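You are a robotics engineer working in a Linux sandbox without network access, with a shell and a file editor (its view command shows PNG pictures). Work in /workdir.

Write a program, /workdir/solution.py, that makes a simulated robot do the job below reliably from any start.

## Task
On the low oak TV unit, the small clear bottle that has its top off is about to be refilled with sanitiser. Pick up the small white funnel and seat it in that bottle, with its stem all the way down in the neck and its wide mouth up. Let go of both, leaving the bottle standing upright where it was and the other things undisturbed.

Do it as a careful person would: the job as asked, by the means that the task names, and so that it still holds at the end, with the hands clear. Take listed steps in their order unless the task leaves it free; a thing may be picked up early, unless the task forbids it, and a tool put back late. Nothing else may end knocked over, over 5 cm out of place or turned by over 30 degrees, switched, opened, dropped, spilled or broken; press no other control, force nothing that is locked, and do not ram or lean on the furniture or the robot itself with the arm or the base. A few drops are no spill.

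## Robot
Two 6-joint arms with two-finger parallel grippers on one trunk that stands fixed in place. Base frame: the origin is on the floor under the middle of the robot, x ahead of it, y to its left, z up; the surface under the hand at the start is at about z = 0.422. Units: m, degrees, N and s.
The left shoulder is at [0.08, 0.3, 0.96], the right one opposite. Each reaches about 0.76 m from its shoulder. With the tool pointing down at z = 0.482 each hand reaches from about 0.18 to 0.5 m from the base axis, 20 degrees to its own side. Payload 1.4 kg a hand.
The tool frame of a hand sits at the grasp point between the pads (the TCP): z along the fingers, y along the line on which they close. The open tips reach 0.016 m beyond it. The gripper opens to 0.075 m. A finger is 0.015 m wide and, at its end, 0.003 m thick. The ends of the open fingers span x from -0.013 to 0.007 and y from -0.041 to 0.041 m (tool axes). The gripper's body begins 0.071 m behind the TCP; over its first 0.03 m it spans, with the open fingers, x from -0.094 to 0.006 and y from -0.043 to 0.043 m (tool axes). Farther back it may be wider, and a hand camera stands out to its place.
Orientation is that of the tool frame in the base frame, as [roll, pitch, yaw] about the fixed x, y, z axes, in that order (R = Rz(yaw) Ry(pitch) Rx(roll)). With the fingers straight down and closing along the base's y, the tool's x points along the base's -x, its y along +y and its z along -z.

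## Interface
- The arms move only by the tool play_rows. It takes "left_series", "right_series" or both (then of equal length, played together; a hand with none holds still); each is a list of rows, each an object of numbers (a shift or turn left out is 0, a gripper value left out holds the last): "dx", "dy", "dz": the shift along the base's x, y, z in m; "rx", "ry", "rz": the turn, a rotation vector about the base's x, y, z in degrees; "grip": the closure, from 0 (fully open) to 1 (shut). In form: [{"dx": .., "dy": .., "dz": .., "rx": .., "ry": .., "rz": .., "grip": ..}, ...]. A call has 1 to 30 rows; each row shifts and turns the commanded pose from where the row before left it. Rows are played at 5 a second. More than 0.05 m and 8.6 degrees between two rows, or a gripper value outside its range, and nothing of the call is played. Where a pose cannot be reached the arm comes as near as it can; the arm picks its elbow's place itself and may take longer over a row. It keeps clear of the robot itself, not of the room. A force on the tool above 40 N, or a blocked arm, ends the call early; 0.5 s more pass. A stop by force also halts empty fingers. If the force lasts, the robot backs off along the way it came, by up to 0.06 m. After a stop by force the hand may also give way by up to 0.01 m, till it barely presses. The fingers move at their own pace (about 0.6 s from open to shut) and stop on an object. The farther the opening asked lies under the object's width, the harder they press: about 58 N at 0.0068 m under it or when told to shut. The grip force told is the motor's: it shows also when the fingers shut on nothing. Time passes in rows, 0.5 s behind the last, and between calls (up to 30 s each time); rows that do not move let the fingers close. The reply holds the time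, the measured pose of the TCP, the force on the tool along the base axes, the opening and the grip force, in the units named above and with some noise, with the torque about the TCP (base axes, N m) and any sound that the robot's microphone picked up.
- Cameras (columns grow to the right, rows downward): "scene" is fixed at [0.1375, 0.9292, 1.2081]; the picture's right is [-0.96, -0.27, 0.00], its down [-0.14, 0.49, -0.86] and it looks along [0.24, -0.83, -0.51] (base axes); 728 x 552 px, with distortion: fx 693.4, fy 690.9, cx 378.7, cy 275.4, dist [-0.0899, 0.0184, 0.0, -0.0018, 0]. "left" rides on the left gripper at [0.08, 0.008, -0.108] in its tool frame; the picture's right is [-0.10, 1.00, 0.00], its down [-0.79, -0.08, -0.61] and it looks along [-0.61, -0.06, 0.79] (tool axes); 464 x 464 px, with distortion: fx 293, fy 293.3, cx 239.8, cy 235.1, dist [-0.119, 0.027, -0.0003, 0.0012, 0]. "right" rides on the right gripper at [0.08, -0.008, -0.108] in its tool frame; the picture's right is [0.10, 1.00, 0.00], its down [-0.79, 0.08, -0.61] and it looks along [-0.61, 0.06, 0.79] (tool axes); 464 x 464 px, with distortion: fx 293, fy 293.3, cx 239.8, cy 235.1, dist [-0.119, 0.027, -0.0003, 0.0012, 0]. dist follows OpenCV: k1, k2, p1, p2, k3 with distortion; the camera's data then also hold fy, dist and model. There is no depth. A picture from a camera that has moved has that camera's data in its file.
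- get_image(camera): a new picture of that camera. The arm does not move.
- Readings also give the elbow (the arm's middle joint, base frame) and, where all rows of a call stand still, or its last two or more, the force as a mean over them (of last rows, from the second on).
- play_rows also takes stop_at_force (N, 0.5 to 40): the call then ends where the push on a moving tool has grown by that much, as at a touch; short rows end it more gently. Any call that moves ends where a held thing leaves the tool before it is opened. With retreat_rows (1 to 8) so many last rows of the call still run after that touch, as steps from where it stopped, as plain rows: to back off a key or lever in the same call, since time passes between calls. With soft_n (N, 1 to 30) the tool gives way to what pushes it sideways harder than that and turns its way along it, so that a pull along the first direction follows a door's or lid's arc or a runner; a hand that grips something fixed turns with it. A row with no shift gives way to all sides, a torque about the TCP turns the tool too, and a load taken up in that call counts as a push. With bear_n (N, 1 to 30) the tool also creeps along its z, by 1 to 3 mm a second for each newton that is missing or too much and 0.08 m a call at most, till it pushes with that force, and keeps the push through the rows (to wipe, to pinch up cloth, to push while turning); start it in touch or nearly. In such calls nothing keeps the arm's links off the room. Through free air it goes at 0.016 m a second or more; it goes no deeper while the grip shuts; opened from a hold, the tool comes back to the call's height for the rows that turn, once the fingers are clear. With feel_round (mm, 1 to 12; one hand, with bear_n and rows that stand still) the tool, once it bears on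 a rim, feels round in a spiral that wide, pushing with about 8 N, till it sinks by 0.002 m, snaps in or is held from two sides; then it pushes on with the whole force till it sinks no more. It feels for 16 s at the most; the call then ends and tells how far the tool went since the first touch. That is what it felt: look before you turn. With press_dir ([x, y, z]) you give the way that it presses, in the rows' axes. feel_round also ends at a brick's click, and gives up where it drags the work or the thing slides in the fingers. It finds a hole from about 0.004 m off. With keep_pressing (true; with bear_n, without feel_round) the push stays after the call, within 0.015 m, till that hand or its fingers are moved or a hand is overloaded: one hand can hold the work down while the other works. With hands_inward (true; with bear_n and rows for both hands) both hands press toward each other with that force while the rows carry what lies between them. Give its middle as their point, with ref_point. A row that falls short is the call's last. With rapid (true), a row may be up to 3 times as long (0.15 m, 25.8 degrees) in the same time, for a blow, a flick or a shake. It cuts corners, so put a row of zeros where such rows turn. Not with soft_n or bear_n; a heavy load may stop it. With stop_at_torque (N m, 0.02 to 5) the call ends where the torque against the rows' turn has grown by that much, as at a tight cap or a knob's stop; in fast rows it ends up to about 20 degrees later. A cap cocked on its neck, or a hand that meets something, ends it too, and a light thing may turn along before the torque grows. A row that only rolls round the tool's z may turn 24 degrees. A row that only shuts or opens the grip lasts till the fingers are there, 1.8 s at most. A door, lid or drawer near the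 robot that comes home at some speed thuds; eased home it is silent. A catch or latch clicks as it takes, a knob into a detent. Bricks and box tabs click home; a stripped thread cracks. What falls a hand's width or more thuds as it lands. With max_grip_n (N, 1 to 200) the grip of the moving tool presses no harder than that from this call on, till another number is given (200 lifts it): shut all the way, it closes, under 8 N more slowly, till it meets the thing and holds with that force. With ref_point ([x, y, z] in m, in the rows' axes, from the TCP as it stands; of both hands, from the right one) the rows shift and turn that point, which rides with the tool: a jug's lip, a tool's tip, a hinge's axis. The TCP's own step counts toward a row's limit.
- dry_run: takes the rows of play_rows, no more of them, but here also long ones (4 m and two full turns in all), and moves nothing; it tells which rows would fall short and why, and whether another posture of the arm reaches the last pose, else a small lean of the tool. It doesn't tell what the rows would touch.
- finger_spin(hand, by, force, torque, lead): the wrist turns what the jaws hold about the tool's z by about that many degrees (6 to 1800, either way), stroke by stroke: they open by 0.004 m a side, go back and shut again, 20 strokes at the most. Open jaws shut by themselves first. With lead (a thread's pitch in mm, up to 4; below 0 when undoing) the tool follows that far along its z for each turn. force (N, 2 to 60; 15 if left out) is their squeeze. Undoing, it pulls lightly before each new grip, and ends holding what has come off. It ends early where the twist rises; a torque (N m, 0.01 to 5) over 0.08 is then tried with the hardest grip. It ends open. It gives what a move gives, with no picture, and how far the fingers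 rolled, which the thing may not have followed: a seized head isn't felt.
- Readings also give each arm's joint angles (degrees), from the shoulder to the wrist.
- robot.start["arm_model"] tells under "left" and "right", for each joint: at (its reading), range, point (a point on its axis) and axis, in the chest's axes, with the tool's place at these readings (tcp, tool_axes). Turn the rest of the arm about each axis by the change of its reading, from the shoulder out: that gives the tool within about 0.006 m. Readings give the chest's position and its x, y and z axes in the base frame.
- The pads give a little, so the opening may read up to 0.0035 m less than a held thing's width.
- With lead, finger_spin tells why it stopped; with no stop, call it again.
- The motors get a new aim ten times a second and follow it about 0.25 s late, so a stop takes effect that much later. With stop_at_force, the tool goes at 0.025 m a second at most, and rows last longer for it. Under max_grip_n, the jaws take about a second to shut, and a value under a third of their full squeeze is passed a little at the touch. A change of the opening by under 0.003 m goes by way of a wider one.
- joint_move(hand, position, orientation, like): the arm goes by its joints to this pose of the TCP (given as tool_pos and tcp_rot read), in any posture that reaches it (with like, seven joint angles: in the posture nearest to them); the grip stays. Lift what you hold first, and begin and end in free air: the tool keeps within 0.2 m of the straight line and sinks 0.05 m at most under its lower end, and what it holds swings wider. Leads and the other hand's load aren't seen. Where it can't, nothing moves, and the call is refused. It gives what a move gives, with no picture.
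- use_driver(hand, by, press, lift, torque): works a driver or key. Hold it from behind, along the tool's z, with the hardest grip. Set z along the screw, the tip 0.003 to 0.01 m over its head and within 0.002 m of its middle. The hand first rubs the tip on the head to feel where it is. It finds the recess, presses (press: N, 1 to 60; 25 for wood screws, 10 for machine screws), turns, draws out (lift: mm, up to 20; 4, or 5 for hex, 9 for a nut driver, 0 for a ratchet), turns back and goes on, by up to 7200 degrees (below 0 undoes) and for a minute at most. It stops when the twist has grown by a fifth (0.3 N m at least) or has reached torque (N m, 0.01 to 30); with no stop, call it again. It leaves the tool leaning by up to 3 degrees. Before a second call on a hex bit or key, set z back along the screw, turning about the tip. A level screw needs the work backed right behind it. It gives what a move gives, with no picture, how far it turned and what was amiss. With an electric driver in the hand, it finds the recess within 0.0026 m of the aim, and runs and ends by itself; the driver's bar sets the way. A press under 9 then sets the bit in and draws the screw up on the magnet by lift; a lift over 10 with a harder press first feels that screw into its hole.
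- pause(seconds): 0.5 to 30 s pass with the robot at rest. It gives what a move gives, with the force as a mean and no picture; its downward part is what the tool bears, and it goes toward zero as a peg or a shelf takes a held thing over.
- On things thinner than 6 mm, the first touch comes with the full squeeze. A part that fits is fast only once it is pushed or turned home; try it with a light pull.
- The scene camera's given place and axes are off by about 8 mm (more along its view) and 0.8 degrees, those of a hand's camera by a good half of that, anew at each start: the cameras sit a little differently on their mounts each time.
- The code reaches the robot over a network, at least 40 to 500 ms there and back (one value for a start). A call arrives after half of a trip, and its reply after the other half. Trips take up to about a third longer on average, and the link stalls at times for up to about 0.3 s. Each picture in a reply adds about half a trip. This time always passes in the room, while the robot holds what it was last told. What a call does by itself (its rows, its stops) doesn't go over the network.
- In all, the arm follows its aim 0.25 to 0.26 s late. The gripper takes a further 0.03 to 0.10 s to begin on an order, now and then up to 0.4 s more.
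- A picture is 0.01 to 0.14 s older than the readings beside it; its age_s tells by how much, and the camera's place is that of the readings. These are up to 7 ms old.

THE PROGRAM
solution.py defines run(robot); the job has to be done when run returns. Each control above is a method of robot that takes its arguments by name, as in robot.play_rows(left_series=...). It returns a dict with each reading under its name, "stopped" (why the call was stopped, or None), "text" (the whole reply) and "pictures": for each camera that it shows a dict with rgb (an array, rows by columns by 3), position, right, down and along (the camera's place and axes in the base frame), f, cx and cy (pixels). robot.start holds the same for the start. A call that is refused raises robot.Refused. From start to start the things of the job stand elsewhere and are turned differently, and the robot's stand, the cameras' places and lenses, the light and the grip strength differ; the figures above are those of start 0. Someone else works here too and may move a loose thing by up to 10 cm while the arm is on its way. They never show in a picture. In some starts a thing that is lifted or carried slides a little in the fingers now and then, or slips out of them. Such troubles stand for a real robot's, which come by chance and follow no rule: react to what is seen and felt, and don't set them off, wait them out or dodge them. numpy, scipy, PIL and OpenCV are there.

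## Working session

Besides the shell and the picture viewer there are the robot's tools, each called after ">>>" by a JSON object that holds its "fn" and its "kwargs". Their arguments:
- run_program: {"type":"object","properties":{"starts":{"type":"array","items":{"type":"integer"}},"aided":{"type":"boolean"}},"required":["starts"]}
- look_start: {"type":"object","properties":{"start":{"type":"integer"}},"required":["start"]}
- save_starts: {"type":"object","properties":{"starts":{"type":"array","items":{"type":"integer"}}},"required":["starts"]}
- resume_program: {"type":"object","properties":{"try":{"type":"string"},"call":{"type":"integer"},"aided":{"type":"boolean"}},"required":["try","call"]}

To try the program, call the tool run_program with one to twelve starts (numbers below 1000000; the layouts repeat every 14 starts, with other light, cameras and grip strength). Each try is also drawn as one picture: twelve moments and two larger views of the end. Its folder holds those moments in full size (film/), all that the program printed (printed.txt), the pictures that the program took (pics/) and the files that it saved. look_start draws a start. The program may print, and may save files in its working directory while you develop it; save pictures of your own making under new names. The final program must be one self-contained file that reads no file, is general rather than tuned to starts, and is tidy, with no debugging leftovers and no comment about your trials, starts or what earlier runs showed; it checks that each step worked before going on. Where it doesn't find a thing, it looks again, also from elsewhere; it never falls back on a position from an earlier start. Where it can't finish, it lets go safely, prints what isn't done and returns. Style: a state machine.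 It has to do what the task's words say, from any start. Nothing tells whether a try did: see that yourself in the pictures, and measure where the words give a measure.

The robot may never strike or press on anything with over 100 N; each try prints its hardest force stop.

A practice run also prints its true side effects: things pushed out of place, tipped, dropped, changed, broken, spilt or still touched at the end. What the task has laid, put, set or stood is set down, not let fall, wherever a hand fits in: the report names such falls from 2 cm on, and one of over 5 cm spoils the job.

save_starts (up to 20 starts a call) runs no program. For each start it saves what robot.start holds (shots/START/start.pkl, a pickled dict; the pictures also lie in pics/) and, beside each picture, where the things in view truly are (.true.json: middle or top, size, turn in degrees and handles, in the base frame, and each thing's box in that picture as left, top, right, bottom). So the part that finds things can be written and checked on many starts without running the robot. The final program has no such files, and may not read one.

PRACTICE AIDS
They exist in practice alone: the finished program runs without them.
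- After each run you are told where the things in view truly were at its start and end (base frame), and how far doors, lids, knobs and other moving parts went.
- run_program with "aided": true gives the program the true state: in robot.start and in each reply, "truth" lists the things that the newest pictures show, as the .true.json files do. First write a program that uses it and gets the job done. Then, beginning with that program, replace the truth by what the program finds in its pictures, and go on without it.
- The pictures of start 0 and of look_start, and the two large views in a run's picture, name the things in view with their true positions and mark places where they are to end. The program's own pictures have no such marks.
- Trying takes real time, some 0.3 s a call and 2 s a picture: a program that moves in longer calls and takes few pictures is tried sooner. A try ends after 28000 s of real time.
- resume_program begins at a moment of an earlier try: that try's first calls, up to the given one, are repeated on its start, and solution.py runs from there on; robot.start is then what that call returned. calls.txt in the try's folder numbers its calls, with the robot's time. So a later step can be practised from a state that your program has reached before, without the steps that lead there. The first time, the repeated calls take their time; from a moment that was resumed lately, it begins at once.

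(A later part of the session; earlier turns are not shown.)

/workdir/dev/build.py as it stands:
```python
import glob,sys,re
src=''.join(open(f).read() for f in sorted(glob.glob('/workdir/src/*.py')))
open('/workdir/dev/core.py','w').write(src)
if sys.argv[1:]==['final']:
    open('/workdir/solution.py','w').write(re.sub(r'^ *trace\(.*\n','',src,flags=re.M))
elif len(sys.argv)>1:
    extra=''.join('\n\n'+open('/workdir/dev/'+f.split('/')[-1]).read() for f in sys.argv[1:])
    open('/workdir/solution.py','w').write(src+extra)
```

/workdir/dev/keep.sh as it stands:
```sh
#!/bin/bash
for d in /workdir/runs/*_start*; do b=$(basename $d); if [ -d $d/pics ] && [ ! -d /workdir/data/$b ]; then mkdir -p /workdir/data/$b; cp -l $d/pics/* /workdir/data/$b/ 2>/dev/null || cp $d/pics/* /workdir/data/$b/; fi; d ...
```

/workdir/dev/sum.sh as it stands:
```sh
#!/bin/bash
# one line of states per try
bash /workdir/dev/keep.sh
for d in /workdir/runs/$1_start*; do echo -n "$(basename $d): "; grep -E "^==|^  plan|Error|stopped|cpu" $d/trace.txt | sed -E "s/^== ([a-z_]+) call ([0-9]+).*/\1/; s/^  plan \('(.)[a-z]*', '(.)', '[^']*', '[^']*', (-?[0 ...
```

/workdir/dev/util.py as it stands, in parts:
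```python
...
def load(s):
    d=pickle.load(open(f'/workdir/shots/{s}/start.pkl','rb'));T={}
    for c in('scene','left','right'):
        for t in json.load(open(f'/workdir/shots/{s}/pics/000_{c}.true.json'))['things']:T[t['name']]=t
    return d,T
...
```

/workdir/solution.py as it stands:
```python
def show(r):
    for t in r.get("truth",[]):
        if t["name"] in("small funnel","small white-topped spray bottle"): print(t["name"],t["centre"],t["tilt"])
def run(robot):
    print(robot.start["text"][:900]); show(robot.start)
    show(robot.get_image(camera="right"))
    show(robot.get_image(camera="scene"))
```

>>> {"fn": "resume_program", "kwargs": {"try": "046_start134", "call": 91, "aided": true}}

```text
start 134: the program ran to its end; ended at 258 s after 2 calls; force stops 0; side effects: unit white spray tipped; funnel tipped; unit white spray was pushed out of place; picture: runs/047_start134/film.png
truly, at the start (base frame, m): small funnel middle [0.423, -0.023, 0.445], turned -144.0 degrees; small white-topped spray bottle middle [0.557, -0.091, 0.467], turned -59.0 degrees; large black pump head middle [0.373, -0.193, 0.654], slid to -0.0 (shut 0.0, open 0.014); large black pump top middle [0.37, -0.199, 0.531], turned 165.0 degrees; large black-topped pump bottle middle [0.37, -0.199, 0.52], turned 165.0 degrees; small pink pump middle [0.529, -0.04, 0.533], slid to -0.0 (shut 0.0, open 0.006); pink pump top middle [0.525, -0.037, 0.474], turned -41.0 degrees; pink spray button middle [0.587, 0.022, 0.533], slid to -0.0 (shut 0.0, open 0.005); clear spray cover middle [0.587, 0.022, 0.529], turned -35.0 degrees; pink spray top middle [0.587, 0.022, 0.475], turned -35.0 degrees; small pink-topped lotion bottle middle [0.525, -0.037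, 0.467], turned -41.0 degrees; small pink-topped spray bottle middle [0.587, 0.022, 0.467], turned -35.0 degrees
truly, at the end (base frame, m): small funnel middle [0.508, -0.231, 0.435], turned 180.0 degrees; small white-topped spray bottle middle [0.557, -0.05, 0.438], turned -1.0 degrees; small pink pump middle [0.529, -0.04, 0.533], slid to -0.0 (shut 0.0, open 0.006); pink pump top middle [0.525, -0.037, 0.474], turned -41.0 degrees; large black pump top middle [0.37, -0.199, 0.531], turned 165.0 degrees; pink spray button middle [0.587, 0.022, 0.533], slid to -0.0 (shut 0.0, open 0.005); clear spray cover middle [0.587, 0.022, 0.529], turned -35.0 degrees; pink spray top middle [0.587, 0.022, 0.475], turned -35.0 degrees; small pink-topped lotion bottle middle [0.525, -0.037, 0.467], turned -41.0 degrees; large black-topped pump bottle middle [0.37, -0.199, 0.52], turned 165.0 degrees; small pink-topped spray bottle middle [0.587, 0.022, 0.467], turned -35.0 degrees; white spray top middle [0.73, 0.015, 0.436], turned -135.0 degrees; clear spray cover middle [0.693, 0.054, 0.432], turned -135.0 degrees; white spray button middle [0.69, 0.057, 0.432], slid to -0.0 (shut 0.0, open 0.005)
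truly, parts that move: large black pump head slides from 0 (shut) to 14 (open) mm: -0 at the start, -0 to -0 on the way, -0 at the end; small pink pump slides from 0 (shut) to 6 (open) mm: -0 at the start, -0 to -0 on the way, -0 at the end; pink spray button slides from 0 (shut) to 5 (open) mm: -0 at the start, -0 to -0 on the way, -0 at the end; white spray button slides from 0 (shut) to 5 (open) mm: -0 at the start, -0 to -0 on the way, -0 at the end
clock: 257.7
left_tool_pos: [0.3103, 0.3297, 0.7998]
left_tcp_rot: [179.0, 1.9, 145.3]
left_force: [0.6, -0.1, 0.1]
left_ft_torque: [-0.01, -0.02, 0.02]
left_finger_gap: 0.0749
left_grip_force: 0.0
left_joint angles: [-1.1, 16.1, 0.0, 130.7, 31.1, 89.6, -35.8]
left_elbow: [0.1544, 0.3017, 1.2141]
right_tool_pos: [0.5376, -0.1113, 0.7144]
right_tcp_rot: [176.5, 39.8, -111.2]
right_force: [-3.7, -0.6, 1.7]
right_ft_torque: [-0.07, -0.06, -0.07]
right_finger_gap: 0.0339
right_grip_force: 0.0
right_joint angles: [14.3, 59.7, 0.0, 82.0, 15.6, 56.2, -48.8]
right_elbow: [0.3011, -0.2408, 1.0925]
right joints allow a turn about the tool's z of: [170.0, -70.0]
chest position: [0.0, 0.0001, 0.9599]
chest axes: [[1.0, 0.0, 0.0], [0.0, 1.0, 0.0], [0.0, 0.0, 1.0]]
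heard: thud
stopped in row 9 (right hand): the held thing left the tool; the commanded pose is now the measured one
small funnel [0.529, -0.226, 0.443] 80
small white-topped spray bottle [0.557, -0.047, 0.439] 87
small funnel [0.521, -0.228, 0.438] 70
small white-topped spray bottle [0.557, -0.049, 0.439] 88
small funnel [0.512, -0.23, 0.436] 66
small white-topped spray bottle [0.557, -0.05, 0.438] 90
```

```bash
cd /workdir; python3 dev/build.py hook.py; ls data/046_start131 | grep png | tr '\n' ' ' | sed 's/.png//g; s/_right/r/g; s/_left/l/g; s/_scene/S/g'; echo; python3 - <<'E'
import json,glob
for f in sorted(glob.glob('/workdir/data/046_start131/*_[rl]*.json')):
    d=json.load(open(f)); print(f.split('/')[-1][:5],[round(x*1000) for x in d['position']],end='; ')
E
```

```text
000l 000r 000S 003l 007r 010l 014r 016S 021r 026r 028r 037r 039l 042r 046l 048S 052l 057l 060l 062l 064l 066l 075l 079l 081l 083l 086l 088l 090l 092l 094l 097l 099l 101l 103l 105l 108l 110l 112l 114l 116l 119l 121l 123l 125l 127l 130l 132l 134l 136l 138l 141l 143l 145l 147l 149l 151l 154l 156l 158l 160l 162l 164l 167l 169l 171l 173l 175l 177l 179l 182l 186l 188l 190l 192l 195l 197l 199l 201l 203l 205l 208l 214l 216l 219l 221l 223l 225l 227l 229l 231l 234l 236l 238l 240l 242l 244l 246l 248l 251l 253l 255l 257l 259l 261l 263l 265l 268l 270l 272l 274l 276l 278l 280l 282l 284l 287l 289l 291l 293l 295l 297l 299l 301l 303l 305l 308l 310l 312l 314l 316l 318l 325l 327l 329l 337l 339r 341l 344r 346S 350r 354r 356r 358r 360r 365r 373r 376r 378r 380r 382r 384r 386r 388r 390r 393r 395r 397r 399r 401r 406r 
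000_l [289, 149, 881]; 000_r [348, -217, 914]; 003_l [249, 383, 908]; 007_r [225, -357, 906]; 010_l [336, 135, 880]; 014_r [291, -140, 887]; 021_r [289, -8, 590]; 026_r [278, 20, 582]; 028_r [290, 20, 548]; 037_r [223, -359, 906]; 039_l [243, 379, 905]; 042_r [290, -140, 886]; 046_l [335, 134, 879]; 052_l [356, 4, 583]; 057_l [423, -17, 633]; 060_l [438, -17, 601]; 062_l [441, -12, 570]; 064_l [450, -19, 551]; 066_l [449, -22, 552]; 075_l [450, -22, 573]; 079_l [471, 49, 656]; 081_l [488, 20, 638]; 083_l [487, 18, 624]; 086_l [490, 14, 617]; 088_l [488, 15, 616]; 090_l [488, 15, 616]; 092_l [490, 14, 618]; 094_l [492, 12, 619]; 097_l [490, 14, 619]; 099_l [489, 15, 618]; 101_l [490, 13, 619]; 103_l [489, 13, 618]; 105_l [489, 14, 615]; 108_l [486, 17, 610]; 110_l [486, 17, 610]; 112_l [484, 18, 625]; 114_l [493, 12, 621]; 116_l [492, 14, 620]; 119_l [491, 15, 618]; 121_l [490, 15, 616]; 123_l [490, 16, 614]; 125_l [489, 16, 613]; 127_l [488, 17, 610]; 130_l [488, 17, 627]; 132_l [495, 8, 621]; 134_l [492, 11, 618]; 136_l [493, 10, 619]; 138_l [495, 8, 622]; 141_l [496, 6, 622]; 143_l [495, 8, 621]; 145_l [493, 9, 618]; 147_l [493, 10, 617]; 149_l [493, 9, 617]; 151_l [493, 9, 617]; 154_l [494, 8, 616]; 156_l [494, 8, 615]; 158_l [491, 10, 624]; 160_l [495, 8, 630]; 162_l [496, 6, 631]; 164_l [493, 9, 628]; 167_l [493, 9, 628]; 169_l [494, 8, 629]; 171_l [494, 8, 627]; 173_l [492, 10, 625]; 175_l [490, 11, 622]; 177_l [490, 12, 620]; 179_l [487, 14, 616]; 182_l [493, 11, 606]; 186_l [493, 12, 600]; 188_l [492, 10, 636]; 190_l [485, 20, 640]; 192_l [491, 17, 630]; 195_l [490, 14, 616]; 197_l [488, 16, 615]; 199_l [486, 19, 612]; 201_l [484, 20, 610]; 203_l [483, 21, 608]; 205_l [487, 18, 598]; 208_l [487, 16, 590]; 214_l [474, 47, 669]; 216_l [493, 24, 641]; 219_l [490, 21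, 627]; 221_l [494, 16, 621]; 223_l [490, 19, 618]; 225_l [494, 15, 621]; 227_l [492, 16, 620]; 229_l [491, 17, 619]; 231_l [491, 17, 618]; 234_l [488, 20, 613]; 236_l [491, 20, 601]; 238_l [490, 20, 628]; 240_l [494, 14, 624]; 242_l [492, 15, 623]; 244_l [493, 14, 623]; 246_l [494, 14, 623]; 248_l [492, 15, 621]; 251_l [490, 17, 617]; 253_l [493, 17, 604]; 255_l [492, 16, 633]; 257_l [489, 21, 640]; 259_l [492, 18, 629]; 261_l [494, 16, 619]; 263_l [494, 17, 618]; 265_l [492, 18, 617]; 268_l [491, 20, 615]; 270_l [490, 21, 614]; 272_l [489, 22, 612]; 274_l [492, 20, 600]; 276_l [491, 19, 628]; 278_l [494, 15, 624]; 280_l [492, 17, 622]; 282_l [492, 17, 623]; 284_l [495, 14, 625]; 287_l [492, 17, 624]; 289_l [496, 14, 627]; 291_l [494, 15, 627]; 293_l [494, 15, 626]; 295_l [492, 17, 622]; 297_l [492, 18, 620]; 299_l [492, 17, 620]; 301_l [489, 20, 614]; 303_l [488, 21, 633]; 305_l [487, 21, 641]; 308_l [489, 17, 628]; 310_l [492, 12, 618]; 312_l [489, 15, 616]; 314_l [488, 16, 614]; 316_l [485, 18, 611]; 318_l [492, 16, 601]; 325_l [352, 107, 597]; 327_l [370, 82, 547]; 329_l [370, 80, 526]; 337_l [250, 378, 911]; 339_r [226, -353, 909]; 341_l [338, 136, 880]; 344_r [294, -136, 891]; 350_r [270, -54, 581]; 354_r [263, -36, 591]; 356_r [269, -39, 556]; 358_r [279, -39, 529]; 360_r [286, -38, 506]; 365_r [288, -38, 506]; 373_r [288, -38, 526]; 376_r [513, -244, 658]; 378_r [517, -219, 628]; 380_r [516, -220, 612]; 382_r [523, -218, 605]; 384_r [524, -218, 604]; 386_r [524, -217, 604]; 388_r [523, -217, 603]; 390_r [522, -217, 601]; 393_r [520, -218, 600]; 395_r [517, -219, 598]; 397_r [512, -221, 592]; 399_r [516, -219, 583]; 401_r [514, -220, 576]; 406_r [508, -245, 654]; 
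```

>>> {"fn": "run_program", "kwargs": {"starts": [131,134], "aided": true}}

```text
start 131: the program ran to its end; ended at 148 s after 69 calls; force stops 0; side effects: none; picture: runs/048_start131/film.png
truly, at the start (base frame, m): small funnel middle [0.444, 0.035, 0.445], turned 91.0 degrees; small white-topped spray bottle middle [0.541, -0.094, 0.467], turned 49.0 degrees; large black pump head middle [0.373, -0.193, 0.654], slid to -0.0 (shut 0.0, open 0.014); large black pump top middle [0.37, -0.199, 0.531], turned 165.0 degrees; large black-topped pump bottle middle [0.37, -0.199, 0.52], turned 165.0 degrees; small pink pump middle [0.529, -0.04, 0.533], slid to -0.0 (shut 0.0, open 0.006); pink spray button middle [0.587, 0.022, 0.533], slid to -0.0 (shut 0.0, open 0.005); clear spray cover middle [0.587, 0.022, 0.529], turned -35.0 degrees; pink pump top middle [0.525, -0.037, 0.474], turned -41.0 degrees; pink spray top middle [0.587, 0.022, 0.475], turned -35.0 degrees; small pink-topped lotion bottle middle [0.525, -0.037, 0.467], turned -41.0 degrees; small pink-topped spray bottle middle [0.587, 0.022, 0.467], turned -35.0 degrees
truly, at the end (base frame, m): small funnel middle [0.541, -0.094, 0.515], turned 160.0 degrees; small white-topped spray bottle middle [0.541, -0.094, 0.467], turned 49.0 degrees; large black pump head middle [0.373, -0.193, 0.654], slid to -0.0 (shut 0.0, open 0.014); large black pump top middle [0.37, -0.199, 0.531], turned 165.0 degrees; large black-topped pump bottle middle [0.37, -0.199, 0.52], turned 165.0 degrees; small pink pump middle [0.529, -0.04, 0.533], slid to -0.0 (shut 0.0, open 0.006)
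truly, parts that move: large black pump head slides from 0 (shut) to 14 (open) mm: -0 at the start, -0 to -0 on the way, -0 at the end; small pink pump slides from 0 (shut) to 6 (open) mm: -0 at the start, -0 to -0 on the way, -0 at the end; pink spray button slides from 0 (shut) to 5 (open) mm: -0 at the start, -0 to -0 on the way, -0 at the end; white spray button slides from 0 (shut) to 5 (open) mm: -0 at the start, -0 to -0 on the way, -0 at the end
Done: the funnel is seated in the bottle.

start 134: the program ran to its end; ended at 734 s after 322 calls; force stops 0; side effects: none; picture: runs/048_start134/film.png
truly, at the start (base frame, m): small funnel middle [0.423, -0.023, 0.445], turned -144.0 degrees; small white-topped spray bottle middle [0.557, -0.091, 0.467], turned -59.0 degrees; large black pump head middle [0.373, -0.193, 0.654], slid to -0.0 (shut 0.0, open 0.014); large black pump top middle [0.37, -0.199, 0.531], turned 165.0 degrees; large black-topped pump bottle middle [0.37, -0.199, 0.52], turned 165.0 degrees; small pink pump middle [0.529, -0.04, 0.533], slid to -0.0 (shut 0.0, open 0.006); pink pump top middle [0.525, -0.037, 0.474], turned -41.0 degrees; pink spray button middle [0.587, 0.022, 0.533], slid to -0.0 (shut 0.0, open 0.005); clear spray cover middle [0.587, 0.022, 0.529], turned -35.0 degrees; pink spray top middle [0.587, 0.022, 0.475], turned -35.0 degrees; small pink-topped lotion bottle middle [0.525, -0.037, 0.467], turned -41.0 degrees; small pink-topped spray bottle middle [0.587, 0.022, 0.467], turned -35.0 degrees
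truly, at the end (base frame, m): small funnel middle [0.557, -0.091, 0.515], turned -78.0 degrees; small white-topped spray bottle middle [0.556, -0.091, 0.467], turned -58.0 degrees; large black pump head middle [0.373, -0.193, 0.654], slid to -0.0 (shut 0.0, open 0.014); large black pump top middle [0.37, -0.199, 0.531], turned 165.0 degrees; large black-topped pump bottle middle [0.37, -0.199, 0.52], turned 165.0 degrees; small pink pump middle [0.529, -0.04, 0.533], slid to -0.0 (shut 0.0, open 0.006)
truly, parts that move: large black pump head slides from 0 (shut) to 14 (open) mm: -0 at the start, -0 to -0 on the way, -0 at the end; small pink pump slides from 0 (shut) to 6 (open) mm: -0 at the start, -0 to -0 on the way, -0 at the end; pink spray button slides from 0 (shut) to 5 (open) mm: -0 at the start, -0 to -0 on the way, -0 at the end; white spray button slides from 0 (shut) to 5 (open) mm: -0 at the start, -0 to -0 on the way, -0 at the end
Done: the funnel is seated in the bottle.
```

```bash
cd /workdir; bash dev/sum.sh 048; grep -v "follow" runs/048_start134/trace.txt | sed -E 's/ TB.*//' | cut -c1-150 | head -150
```

```text
048_start131: survey choose (rA42>538) approach reach (rA38>538) grip carry align enter insert check finish cpu 46 t=143
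048_start134: survey choose (rA38>538) approach reach (rA34>538) recover survey choose (rA108>444) approach reach (rA108>444) grip carry set_down survey choose (lB38>538) approach survey choose (lB38>538) approach reach (lB38>538) grip carry align enter withdraw enter withdraw enter withdraw align enter withdraw enter withdraw rethink recover choose (lB38>548) carry align enter insert withdraw enter withdraw enter insert withdraw enter insert check finish cpu 363 t=727
== survey call 0 t=0 left [367.6 146.3 820.9] gap 74.9 held None
  room F [425.8 -6.2 469.5][0.0 0.0] B [559.0 -77.8 513.0][0.0 0.0] ['[593.0 34.0 546.0]', '[528.1 -23.7 546.0]', '[366.8 -190.0 622.0]', '[366.8 -190
== choose call 13 t=22 left [310.6 331.6 801.0] gap 74.9 held None
  cost total 5.2 rest 0.0
  plan ('right', 'A', '[-3.2 0.0 2.6]', '[-61.6 0.0 -78.8]', 38, '[559.0 -77.8 538.5][0.0 0.0]')
== approach call 14 t=53 right [281.3 -300.7 801.5] gap 75.1 held None
  #16 find_near F 0.90 [418.9 -8.3 475.8][-2.0 -2.5] d[-7.0 -2.0 6.3]  TF[423, -23, 445] t0
== reach call 16 t=58 right [392.5 -14.0 549.7] gap 75.1 held None
  cost total 5.0 rest 0.0
  plan ('right', 'A', '[-3.2 0.0 2.6]', '[-55.9 0.0 -82.9]', 34, '[549.5 -83.1 538.5][0.0 0.0]')
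  #20 track F 0.86 [416.6 -10.4 474.8][-0.0 -0.2] d[0.3 1.0 -0.0]  TF[423, -23, 445] t0
  #22 track F 0.08 [418.2 -14.8 485.1][0.6 -4.1] d[1.6 -4.1 10.4]  TF[430, -117, 435] t66
== recover call 22 t=66 right [397.0 -15.1 521.9] gap 60.2 held None
== survey call 26 t=74 right [370.1 -24.1 597.5] gap 75.1 held None
  room F [455.5 -101.2 444.2]<yaw 0 tilt 67> B [559.4 -78.9 513.0][0.0 0.0] ['[593.4 34.9 546.0]', '[531.2 -23.1 546.0]', '[375.6 -195.0 622.0]', '[37
== choose call 37 t=95 right [280.5 -302.2 800.9] gap 75.1 held None
  cost total 35.5 rest 18.1
  plan ('right', 'A', '[-1.4 0.0 8.4]', '[-95.1 0.0 30.9]', 108, '[381.6 -21.7 444.2]<yaw 30 tilt 67>')
== approach call 37 t=95 right [280.5 -302.2 800.9] gap 75.1 held None
  #39 find_near F 0.94 [448.5 -104.7 445.7]<yaw -5 tilt 67> d[-7.0 -3.5 1.6]  TF[430, -115, 435] t67
== reach call 39 t=130 right [419.2 -80.6 526.2] gap 75.1 held None
  cost total 32.2 rest 16.8
  plan ('right', 'A', '[-1.4 0.0 8.4]', '[-95.1 0.0 30.9]', 108, '[440.6 56.5 444.2]<yaw 60 tilt 67>')
  #43 track F 0.94 [447.6 -102.4 445.8]<yaw -5 tilt 68> d[-0.1 2.2 0.4]  TF[430, -115, 435] t67
  #45 track F 0.93 [448.1 -105.4 445.0]<yaw -5 tilt 68> d[0.4 -3.0 -0.9]  TF[430, -115, 435] t67
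  #47 track F 0.81 [448.7 -106.5 444.7]<yaw -5 tilt 69> d[0.2 -1.1 -0.4]  TF[430, -115, 435] t67
  #49 track F 0.85 [448.7 -107.4 444.4]<yaw -5 tilt 68> d[-0.6 -0.9 -0.7]  TF[430, -115, 435] t67
== grip call 49 t=150 right [442.1 -102.3 453.3] gap 59.9 held None
  grip miss [2.2 -0.5 3.8]
  #57 track F 0.89 [447.8 -106.7 443.7]<yaw -5 tilt 67> d[-0.9 0.7 -0.7]  TF[430, -115, 435] t67
  grip miss [3.7 -1.6 3.0]
  #64 track F 0.84 [447.8 -107.2 443.6]<yaw -5 tilt 68> d[-0.0 -0.5 -0.1]  TF[430, -115, 435] t67
  grip miss [3.4 -1.5 3.0]
  #72 track F 0.88 [447.4 -106.9 443.6]<yaw -5 tilt 67> d[-0.4 0.2 -0.1]  TF[430, -115, 435] t67
  grip miss [3.4 -1.5 3.0]
  #80 track F 0.84 [447.8 -106.9 443.5]<yaw -5 tilt 68> d[0.3 0.1 -0.1]  TF[430, -115, 435] t67
  shut gap 0.0445
  #87 track F 0.87 [446.0 -107.8 462.1]<yaw -3 tilt 67> d[4.9 1.8 1.8]  TF[427, -118, 452] t68
== carry call 87 t=194 right [436.8 -103.8 469.2] gap 44.5 held [-2.7 0.4 12.0]<yaw -179 tilt 73>
  #90 track F 0.76 [419.8 34.8 523.6]<yaw 60 tilt 68> d[-0.1 -0.4 0.2]  TF[412, 2, 510] t70
== set_down call 90 t=203 right [414.1 27.3 531.0] gap 44.5 held [-2.5 0.2 11.7]<yaw -179 tilt 73>
  #92 track F 0.93 [439.1 56.2 473.5]<yaw 60 tilt 68> d[0.2 0.6 -0.3]  TF[432, 22, 460] t69
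  #94 track F 0.78 [439.7 54.8 451.2]<yaw 60 tilt 68> d[-0.4 -0.2 0.1]  TF[432, 22, 438] t69
== survey call 99 t=232 right [419.1 32.2 531.7] gap 75.0 held None
  room F [446.6 61.1 444.2]<yaw 52 tilt 67> B [560.2 -77.2 513.0][0.0 0.0] ['[591.9 35.8 546.0]', '[528.6 -23.0 546.0]', '[366.9 -187.8 622.0]', '[366
== choose call 110 t=253 right [283.0 -299.7 799.8] gap 75.0 held None
  cost total 7.4 rest 0.0
  plan ('left', 'B', '[4.4 21.4 14.1]', '[-54.9 45.4 -70.2]', 38, '[560.2 -77.2 538.5][0.0 0.0]')
== approach call 111 t=285 left [309.5 329.4 799.7] gap 74.9 held None
  #113 find_near F 0.96 [442.5 33.5 444.1]<yaw 55 tilt 66> d[-4.1 -27.6 -0.1]  TF[430, 29, 435] t67
== survey call 113 t=289 left [442.2 79.8 548.0] gap 74.9 held None
  room F [442.5 56.0 444.2]<yaw 60 tilt 67> B [559.3 -79.7 513.0][0.0 0.0] ['[590.0 32.6 546.0]', '[527.2 -25.2 546.0]', '[367.5 -196.2 622.0]', '[367
== choose call 124 t=310 left [310.2 331.6 800.1] gap 74.9 held None
  cost total 7.1 rest 0.0
  plan ('left', 'B', '[4.4 21.4 14.1]', '[-54.9 45.4 -70.2]', 38, '[559.3 -79.7 538.5][0.0 0.0]')
== approach call 124 t=310 left [310.2 331.6 800.1] gap 74.9 held None
  #126 find_near F 0.95 [439.9 32.2 445.2]<yaw 54 tilt 67> d[-2.6 -23.8 1.0]  TF[430, 29, 435] t67
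== reach call 126 t=344 left [436.9 72.9 547.0] gap 74.9 held None
  cost total 9.0 rest 0.0
  plan ('left', 'B', '[4.4 21.4 14.1]', '[-54.9 45.4 -70.2]', 38, '[556.1 -104.4 538.5][0.0 0.0]')
  #130 track F 0.91 [440.6 32.2 445.7]<yaw 54 tilt 67> d[1.4 1.0 0.2]  TF[430, 29, 435] t67
  #132 track F 0.90 [438.3 30.6 444.7]<yaw 54 tilt 68> d[-2.3 -1.7 -1.1]  TF[430, 29, 435] t67
  #134 track F 0.93 [438.3 31.1 443.9]<yaw 54 tilt 67> d[-0.3 0.1 -0.8]  TF[430, 29, 435] t67
  #136 track F 0.99 [438.4 30.3 443.8]<yaw 54 tilt 67> d[0.1 -0.8 -0.1]  TF[430, 29, 435] t67
== grip call 136 t=361 left [435.8 22.0 467.2] gap 21.9 held None
  grip miss [-3.4 -0.9 0.3]
  #139 track F 0.96 [438.8 31.0 443.8]<yaw 54 tilt 67> d[0.4 0.7 0.0]  TF[430, 29, 435] t67
  grip miss [0.2 0.7 -1.0]
  shut gap 0.0047
  #146 track F 0.92 [435.6 31.6 462.7]<yaw 53 tilt 68> d[-0.5 -1.6 1.7]  TF[426, 29, 453] t67
== carry call 146 t=374 left [437.2 22.5 484.8] gap 4.7 held [4.7 19.8 12.7]<yaw 140 tilt 135>
  #149 track F 0.81 [533.2 -79.0 614.9][0.1 0.1] d[0.2 -0.3 -0.3]  TF[538, -62, 581] t2
  #149 find_near B 0.67 [554.1 -106.2 524.5][-1.6 0.6] d[-2.0 -1.8 11.5]  TF[538, -62, 581] t2
  #149 track B 0.66 [554.1 -106.3 524.4][-1.5 0.5] d[0.1 -0.1 -0.1]  TF[538, -62, 581] t2
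== align call 149 t=383 left [509.2 -79.6 617.8] gap 4.7 held [4.7 19.7 13.2]<yaw 140 tilt 135>
  #151 track F 0.81 [549.4 -104.5 597.6][0.3 -0.3] d[0.0 -0.0 -0.0]  TF[555, -87, 564] t1
  #151 track B 0.64 [550.4 -107.9 523.6][0.7 -0.8] d[-1.3 -2.4 0.6]  TF[555, -87, 564] t1
  neck depth -26.7 miss [-1.4 4.0 26.8] tilt 0.6
  #153 track F 0.84 [549.0 -107.2 582.9][0.8 -1.0] d[-0.3 0.5 0.1]  TF[555, -90, 549] t2
  #153 track B 0.59 [550.0 -108.1 524.2][1.7 -2.2] d[-0.3 -0.2 0.6]  TF[555, -90, 549] t2
  neck depth -11.4 miss [-1.8 2.1 11.5] tilt 1.5
== enter call 153 t=390 left [525.3 -108.4 586.0] gap 4.7 held [5.0 19.7 12.7]<yaw 140 tilt 135>
  enter miss [9.1 0.3] height 11.4
  #155 track F 0.88 [553.3 -111.6 577.7][0.5 -0.6] d[0.0 -0.1 -0.1]  TF[559, -94, 544] t2
  #155 track B 0.61 [550.7 -108.4 523.7][1.4 -2.0] d[0.7 -0.2 -0.5]  TF[559, -94, 544] t2
  neck depth -6.7 miss [2.1 -2.6 6.5] tilt 1.6
  enter miss [1.3 -0.4] height 6.7
  #157 track F 0.85 [555.1 -111.7 578.1][0.3 -0.4] d[-0.1 0.1 0.0]  TF[560, -96, 544] t1
  #157 track B 0.62 [550.8 -106.8 523.6][-0.3 0.9] d[0.2 1.3 -0.3]  TF[560, -96, 544] t1
  neck depth -7.5 miss [3.7 -3.9 7.5] tilt 1.5
  enter miss [0.1 -0.4] height 7.5
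  #159 track F 0.86 [555.1 -111.4 576.1][0.3 -0.4] d[0.0 0.0 0.0]  TF[560, -95, 542] t1
  #159 track B 0.59 [550.9 -107.2 523.6][0.2 0.0] d[-0.0 -0.2 0.2]  TF[560, -95, 542] t1
  neck depth -5.3 miss [3.8 -3.5 5.3] tilt 0.5
  enter miss [-1.0 0.0] height 5.3
  #161 track F 0.84 [554.1 -110.9 574.8][0.4 -0.6] d[-0.0 0.0 0.0]  TF[559, -94, 541] t2
  #161 track B 0.57 [550.9 -107.7 523.7][0.4 -0.4] d[0.0 -0.5 0.1]  TF[559, -94, 541] t2
  neck depth -3.9 miss [2.7 -2.4 3.8] tilt 0.1
  enter miss [-0.6 0.1] height 3.9
  #163 track F 0.86 [551.9 -108.1 570.4][1.1 -1.0] d[-0.0 0.1 0.1]  TF[557, -92, 536] t2
  #163 track B 0.51 [550.4 -105.4 524.2][-0.2 1.0] d[-0.5 2.2 0.4]  TF[557, -92, 536] t2
  neck depth 0.6 miss [-0.0 0.8 0.0] tilt 0.9
== withdraw call 163 t=401 left [528.3 -109.5 573.5] gap 4.7 held [5.1 19.6 12.6]<yaw 140 tilt 135>
  #165 track F 0.85 [549.9 -107.7 580.7][1.7 -1.6] d[0.1 -0.1 -0.0]  TF[554, -90, 546] t3
  #165 track B 0.64 [551.3 -108.0 525.2][1.7 -2.2] d[1.1 -1.1 1.4]  TF[554, -90, 546] t3
  neck depth -8.2 miss [-3.0 2.0 8.3] tilt 0.6
== enter call 165 t=403 left [526.2 -109.0 584.1] gap 4.7 held [5.1 19.7 12.7]<yaw 140 tilt 135>
  enter miss [7.9 -0.6] height 8.2
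  #167 track F 0.82 [555.2 -111.4 577.9][1.4 -1.2] d[0.1 -0.4 -0.2]  TF[559, -95, 544] t3
  #167 track B 0.61 [551.7 -106.8 523.5][0.2 -0.2] d[0.4 1.2 -1.8]  TF[559, -95, 544] t3
  neck depth -7.3 miss [2.2 -3.3 7.2] tilt 1.6
  enter miss [1.2 -1.0] height 7.3
  #169 track F 0.86 [557.2 -113.2 580.2][0.8 -0.7] d[-0.0 -0.0 -0.0]  TF[562, -97, 546] t2
  #169 track B 0.66 [551.3 -107.0 523.5][0.2 -0.2] d[-0.4 -0.3 -0.0]  TF[562, -97, 546] t2
  neck depth -9.5 miss [5.1 -5.3 9.4] tilt 0.8
  enter miss [-0.5 -0.4] height 9.5
  #171 track F 0.84 [555.5 -111.1 575.9][1.3 -1.2] d[0.0 0.1 0.0]  TF[560, -95, 542] t3
  #171 track B 0.58 [551.5 -107.0 523.3][0.5 -0.6] d[0.3 -0.0 -0.2]  TF[560, -95, 542] t3
  neck depth -5.4 miss [2.8 -2.8 5.3] tilt 1.1
  enter miss [0.0 -0.2] height 5.4
  #173 track F 0.84 [553.7 -109.5 572.3][1.5 -1.4] d[-0.0 0.1 0.0]  TF[558, -93, 539] t3
  #173 track B 0.59 [551.4 -106.7 523.4][0.6 -0.8] d[-0.0 0.2 0.0]  TF[558, -93, 539] t3
  neck depth -1.8 miss [0.8 -1.2 1.8] tilt 1.1
  enter miss [0.1 -0.3] height 1.8
  #175 track F 0.81 [551.6 -106.6 567.1][2.2 -1.9] d[-0.0 0.2 0.0]  TF[555, -90, 533] t3
  #175 track B 0.52 [550.2 -103.9 524.2][-0.6 1.0] d[-1.3 2.9 0.8]  TF[555, -90, 533] t3
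  neck depth 3.5 miss [-1.8 2.1 0.0] tilt 2.0
== withdraw call 175 t=414 left [527.8 -107.7 570.7] gap 4.7 held [5.1 19.6 12.9]<yaw 140 tilt 134>
  #177 track F 0.82 [548.7 -105.4 580.9][2.9 -2.8] d[0.0 -0.0 -0.0]  TF[553, -87, 546] t5
  #177 track B 0.64 [551.4 -107.8 524.4][0.5 -0.7] d[0.9 -2.3 1.0]  TF[553, -87, 546] t5
  neck depth -9.3 miss [-5.3 5.1 9.5] tilt 3.1
== enter call 177 t=416 left [524.9 -106.7 584.9] gap 4.7 held [5.1 19.6 12.9]<yaw 140 tilt 135>
  enter miss [12.9 0.7] height 9.3
  #179 track F 0.84 [558.1 -113.2 578.0][2.0 -1.9] d[0.1 -0.2 -0.1]  TF[562, -96, 544] t4
  #179 track B 0.62 [551.3 -107.9 523.2][0.2 -0.2] d[-0.1 -0.1 -1.2]  TF[562, -96, 544] t4
  neck depth -7.5 miss [5.2 -3.6 7.4] tilt 2.4
  enter miss [0.5 1.5] height 7.5
  #181 track F 0.85 [557.8 -113.8 577.7][2.1 -1.7] d[-0.0 0.0 0.0]  TF[562, -96, 544] t3
  #181 track B 0.63 [551.3 -108.0 523.3][0.7 -1.0] d[0.2 -0.4 -0.1]  TF[562, -96, 544] t3
  neck depth -7.2 miss [4.7 -4.1 7.1] tilt 1.6
  enter miss [0.3 0.8] height 7.2
  #183 track F 0.85 [557.8 -114.5 577.2][1.9 -1.7] d[0.0 -0.1 -0.1]  TF[562, -97, 543] t3
  #183 track B 0.61 [551.1 -108.4 523.3][0.7 -0.9] d[-0.2 -0.5 -0.1]  TF[562, -97, 543] t3
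  neck depth -6.8 miss [5.0 -4.5 6.6] tilt 1.5
  enter miss [-0.4 0.7] height 6.8
  #185 track F 0.81 [554.0 -111.3 570.6][2.7 -2.0] d[0.0 0.2 0.0]  TF[558, -94, 537] t4
  #185 track B 0.60 [551.4 -107.8 522.9][0.6 -0.7] d[0.4 0.5 -0.5]  TF[558, -94, 537] t4
  neck depth -0.6 miss [0.1 -1.5 0.6] tilt 2.5
  enter miss [0.8 -0.5] height 0.6
  #187 track F 0.84 [552.2 -109.5 566.3][3.2 -2.3] d[0.1 -0.0 -0.0]  TF[555, -92, 533] t4
```

```bash
cd /workdir; cat src/b_vision.py
```

```text
# ---------------------------------------------------------------- pictures

def sample(image, pixels):
    """The image's values at the given places, interpolated."""
    flat = pixels.reshape(-1, 2)
    padded = np.zeros((len(flat) // 1024 * 1024 + 1024, 2), np.float32)
    padded[:len(flat)] = flat
    values = cv2.remap(image, padded.reshape(-1, 1024, 2), None, cv2.INTER_LINEAR,
                       borderMode=cv2.BORDER_REPLICATE)
    values = values.reshape((-1,) + image.shape[2:])[:len(flat)]
    return values.reshape(pixels.shape[:-1] + image.shape[2:])


class View:
    """A picture with its camera, and the channels that the searches work on."""

    def __init__(self, picture):
        self.pos = np.array(picture["position"], float)
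        u, _, vt = np.linalg.svd(np.column_stack([picture[k] for k in ("right", "down", "along")]))
        self.axes = u @ vt
        self.focal = np.array([picture["f"], picture.get("fy", picture["f"])], float)
        self.centre = np.array([picture["cx"], picture["cy"]], float)
        self.dist = np.array(picture.get("dist", np.zeros(5)), float)

        self.rgb = cv2.GaussianBlur(np.asarray(picture["rgb"], np.float32), (0, 0), 0.6)
        red, green, blue = cv2.split(cv2.GaussianBlur(self.rgb, (0, 0), 1.0) + 1.0)
        brown = (red > 1.2 * green) & (blue < 0.55 * red) & (red > 15)
        share = float(np.median(blue[brown] / red[brown])) if brown.sum() > 500 else 0.2
        self.wood_red = float(np.median(red[brown])) if brown.sum() > 500 else 100.0
        # Oak in any shade is near zero in this channel; white and clear plastic stand out.
        self.pale = self.rgb[..., 2] - share * self.rgb[..., 0]
        self.paleness = (blue / red - share) / (1 - share)
        self.wood = ((self.paleness < 0.22) & (red > 1.05 * green) & (red > 10)).astype(np.float32)
        whitish = (self.paleness > 0.6) & (red > 0.5 * self.wood_red)
        oak = np.median(self.rgb[brown], axis=0) if brown.sum() > 500 else np.array([100.0, 70.0, 20.0])
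        white = np.median(self.rgb[whitish], axis=0) if whitish.sum() > 500 else np.array([100.0, 100.0, 90.0])
        # Pink is what no mix of oak and white gives.
        self.pink = (self.rgb @ unit(np.cross(oak, white)) / (length(self.rgb) + 30)).astype(np.float32)
        grey = self.rgb.mean(axis=2, keepdims=True)
        self.colour = 0.4 * grey + 2 * (self.rgb - grey)  # hue counts for more than shading
        self.free = np.zeros_like(self.wood)  # where the picture shows the room
        self.free[2:-2, 2:-2] = 1

    def project(self, points):
        local = (points - self.pos) @ self.axes
        flat = np.clip(local[..., :2] / np.maximum(local[..., 2:], 1e-3), -2, 2)
        x, y = flat[..., 0], flat[..., 1]
        r2 = x * x + y * y
        k1, k2, p1, p2, k3 = self.dist
        bounded = np.minimum(r2, 2.0)
        gain = 1 + bounded * (k1 + bounded * (k2 + bounded * k3))
        u = x * gain + 2 * p1 * x * y + p2 * (r2 + 2 * x * x)
        v = y * gain + p1 * (r2 + 2 * y * y) + 2 * p2 * x * y
        return np.stack([u, v], -1) * self.focal + self.centre

    def at(self, image, points):
        return sample(image, self.project(points))

    def shows(self, points):
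        return self.at(self.free, points) > 0.99

    def pixel_size(self, point):
        return length(point - self.pos) / self.focal[0]

    def blank(self, points):
        """Mark the part of the picture that a convex body covers."""
        hull = cv2.convexHull(np.round(self.project(points)).astype(np.int32))
        cv2.fillConvexPoly(self.free, hull, 0)


# ---------------------------------------------------------------- shapes

class Shape:
    """A body of revolution: radius and height in mm, from its foot up to its mouth at zero.

    Each ring is (radius, height, kind, arc): a bright "line" or a "step" that is bright on
    its outside, on the "near" or "far" half of the body or "all" round it.
    """

    def __init__(self, profile, rings=()):
        self.profile = np.array(profile, float) / 1000
        self.rings = [(r / 1000, z / 1000, kind, arc) for r, z, kind, arc in rings]
        self.height = -self.profile[0, 1]

    def covers(self, pose, eye, points, margin=0.0):
        """Whether the lines of sight to the points pass through the body."""
        sight = unit(points - eye)
        nearest = dot(pose.pos - pose.axis * self.height / 2 - eye, sight)
        steps = nearest[:, None] + np.linspace(-0.6, 0.6, 90) * self.height
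        offset = eye + sight[:, None] * steps[..., None] - pose.pos
        z = offset @ pose.axis
        radius = np.interp(z, self.profile[:, 1], self.profile[:, 0] + margin, left=0, right=0)
        return (dot(offset, offset) - z * z < radius * radius - 1e-12).any(axis=1)

    def _contour(self, reach, rise, step):
        """Rows of (radius, height, angle, tangent's r and z, normal's r and z) on the contour."""
        chain = np.vstack([[0, self.profile[0, 1]], self.profile, [0, 0]])
        sides = np.diff(chain, axis=0)
        normals = unit(sides[:, ::-1] * [1, -1])
        rows = []
        for i, (r, z) in enumerate(self.profile):
            angles = self._angles(r, step)
            faces = [n[0] * (reach * np.cos(angles) - r) + n[1] * (rise - z) for n in normals[i:i + 2]]
            between = unit(normals[i] + normals[i + 1])
            rows += [(r, z, a, 0, 0, *between) for a in angles[faces[0] * faces[1] < 0]]
        for start, side, normal in zip(self.profile[:-1], sides[1:], normals[1:]):
            for r, z in along_lines([start, start + side], max(1, round(length(side) / step)))[0]:
                cosine = (r - normal[1] * (rise - z) / normal[0]) / max(reach, 1e-6)
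                if abs(cosine) < 1:
                    rows += [(r, z, sign * np.arccos(cosine), *side, *normal) for sign in (1, -1)]
        return rows

    @staticmethod
    def _angles(radius, step):
        count = max(10, int(2 * np.pi * radius / step))
        return (np.arange(count) + 0.5) * 2 * np.pi / count

    def edges(self, pose, eye, step):
        """Points on the edges seen from the eye, the way to each one's dark side, and its kind."""
        frame = frame_along(pose.axis)
        local = (eye - pose.pos) @ frame
        rows = self._contour(np.hypot(local[0], local[1]), local[2], step)
        kinds = ["outline"] * len(rows)
        for r, z, kind, arc in self.rings:
            angles = self._angles(r, step)
            keep = {"all": angles >= 0, "near": np.cos(angles) > 0.3, "far": np.cos(angles) < -0.3}[arc]
            rows += [(r, z, a, 0, 0, -1, 0) for a in angles[keep]]
            kinds += [kind] * int(keep.sum())
        r, z, angle, tangent_r, tangent_z, normal_r, normal_z = np.array(rows).T[..., None]
        radial = bearing(angle[:, 0] + np.arctan2(local[1], local[0])) @ frame.T
        points = pose.pos + radial * r + pose.axis * z
        tangents = np.where(tangent_z == 0, np.cross(pose.axis, radial),
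                            radial * tangent_r + pose.axis * tangent_z)
        outward = unit(np.cross(tangents, points - eye))
        outward *= np.sign(dot(outward, radial * normal_r + pose.axis * normal_z))[:, None]
        kinds = np.array(kinds)
        keep = (kinds != "outline") | ~self.covers(pose, eye, points + 0.0004 * outward)
        if not 0.1 < local[2] / length(local) < 0.7 or step > 0.002:
            keep &= kinds != "step"  # too near another edge to be told from it
        return points[keep], outward[keep], kinds[keep]


FUNNEL = Shape([(4.25, -47.8), (4.9, -27.3), (22.85, -5), (24.15, 0)], [(23.05, 0.6, "step", "near")])
BOTTLE = Shape([(14.75, -90.6), (15.55, -88.6), (15.7, -23.75), (15.25, -19.85), (10.65, -12.15), (9.25, 0)],
               [(9.7, -11.95, "line", "all"), (13.25, -90.55, "line", "far")])

WIDE_SEARCH, NARROW_SEARCH = (6, 4, 3, 2, 1.5, 1.5), (2, 1.5, 1, 1, 1.5)  # pixels to an edge, in each round of a fit


def strengths(view, points, outward, kinds, offsets):
    """How plainly each edge shows at each offset (in pixels), and the pixels to a metre there."""
    pixels = view.project(points)
    across = (view.project(points + 1e-4 * outward) - pixels) / 1e-4
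    scale, across = length(across), unit(across)
    # Bright things look a little larger than they are, and the shapes are drawn so; dark ones look smaller.
    inside, outside = (sample(view.rgb, pixels + k * across).mean(axis=1) + 1 for k in (-2.5, 2.5))
    shrunk = 0.35 * (1 - np.tanh(2 * np.log(inside / outside))) * (kinds == "outline")
    places = pixels[:, None] + across[:, None] * (offsets - shrunk[:, None])[..., None]
    half = np.where(kinds == "line", np.maximum(1.5, 0.0013 * scale), 0.7)[:, None, None] * across[:, None]
    inner, middle, outer = (sample(view.pale, places + k * half) for k in (-1, 0, 1))
    step = inner - outer
    against_other = sample(view.wood, pixels + 4 * across)[:, None] < 0.5
    contrast = length(sample(view.colour, places - half) - sample(view.colour, places + half))
    step = np.where((kinds == "outline")[:, None] & against_other, contrast, step)
    return np.where((kinds == "line")[:, None], middle - (inner + outer) / 2, step), scale


def peaks(strength, offsets, reach):
    """Offset and height of the best peak in each row, near ones preferred."""
    inner = strength[:, 1:-1]
    is_peak = (inner >= strength[:, :-2]) & (inner >= strength[:, 2:])
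    best = np.argmax(inner * is_peak * np.exp(-0.5 * (offsets[1:-1] / reach) ** 2), axis=1)
    row = np.arange(len(best))
    a, b, c = (strength[row, best + k] for k in range(3))
    fine = np.clip(0.5 * (a - c) / np.minimum(a - 2 * b + c, -1e-6), -1, 1) * (offsets[1] - offsets[0])
    return offsets[best + 1] + fine, np.maximum(b, 0) * is_peak[row, best]


def robust_solve(jacobian, misses, weights, spread, prior, prior_sd):
    """Least squares that discounts misses beyond the spread and is drawn toward a prior."""
    x = np.zeros(jacobian.shape[1])
    stiffness = (0.5 / np.asarray(prior_sd)) ** 2
    for widening in (3, 2, 1, 1, 1):
        w = weights / (1 + ((misses - jacobian @ x) / (spread * widening)) ** 2)
        x = np.linalg.solve(jacobian.T @ (jacobian * w[:, None]) + np.diag(stiffness),
                            jacobian.T @ (w * misses) + stiffness * prior)
    return x


def fit(view, shape, guess, shift_sd=0.02, tilt_sd=5.0, hidden_by=None, reaches=WIDE_SEARCH):
    """Refine a pose on the picture's edges. Gives it with the share of edges that agree."""
    pose = guess
    step = max(0.0012, 1.5 * view.pixel_size(guess.pos))
    for reach in reaches:
        points, outward, kinds = shape.edges(pose, view.pos, step)
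        keep = view.shows(points)
        if hidden_by is not None:
            keep &= ~FUNNEL.covers(hidden_by, view.pos, points, margin=0.0015)
        if keep.mean() < 0.3:
            return guess, 0.0
        points, outward, kinds = points[keep], outward[keep], kinds[keep]
        offsets = np.arange(-reach - 0.5, reach + 0.51, 0.5)
        strength, scale = strengths(view, points, outward, kinds, offsets)
        misses, heights = peaks(strength, offsets, reach)
        weights = np.clip(heights / max(np.median(heights), 4.0), 0, 1) ** 2
        tilt_axes = frame_along(pose.axis)[:, :2]
        jacobian = np.column_stack([outward, np.cross(points - pose.pos, outward) @ tilt_axes]) * scale[:, None]
        prior = np.r_[guess.pos - pose.pos, turn_onto(pose.axis, guess.axis) @ tilt_axes]
        x = robust_solve(jacobian, misses, weights, reach / 4, prior, [shift_sd] * 3 + [np.radians(tilt_sd)] * 2)
        pose = Pose(pose.pos + x[:3], turn(tilt_axes @ x[3:]) @ pose.axis)
    agree = (np.abs(misses - jacobian @ x) < 0.8) & (heights > 3)
    return pose, float(agree.mean())


def match(view, shape, pose, shifts, on_wood=True, hidden_by=None):
    """How well the shape fits the picture at each shift from the pose, from 0 to 1."""
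    pixel = view.pixel_size(pose.pos)
    points, outward, kinds = shape.edges(pose, view.pos, max(0.003, 2.5 * pixel))
    half = outward * max(0.0016, 1.5 * pixel)
    places = points + shifts[:, None]
    seen = view.shows(places)
    if hidden_by is not None:
        seen &= ~FUNNEL.covers(hidden_by, view.pos, points, margin=0.002)
    inner, middle, outer = (view.at(view.pale, places + k * half) for k in (-1, 0, 1))
    step = inner - outer if on_wood else np.abs(inner - outer)
    strength = np.where(kinds == "line", 2 * middle - inner - outer, step)
    clear = np.tanh(strength / (4 + 0.5 * np.abs(np.minimum(inner, outer)) * on_wood + 0.1 * view.wood_red))
    weights = np.where(kinds == "outline", 1.0, 0.4) * seen
    return dot(clear, weights) / np.maximum(weights.sum(axis=1), 0.6 * np.sum(kinds == "outline"))
```

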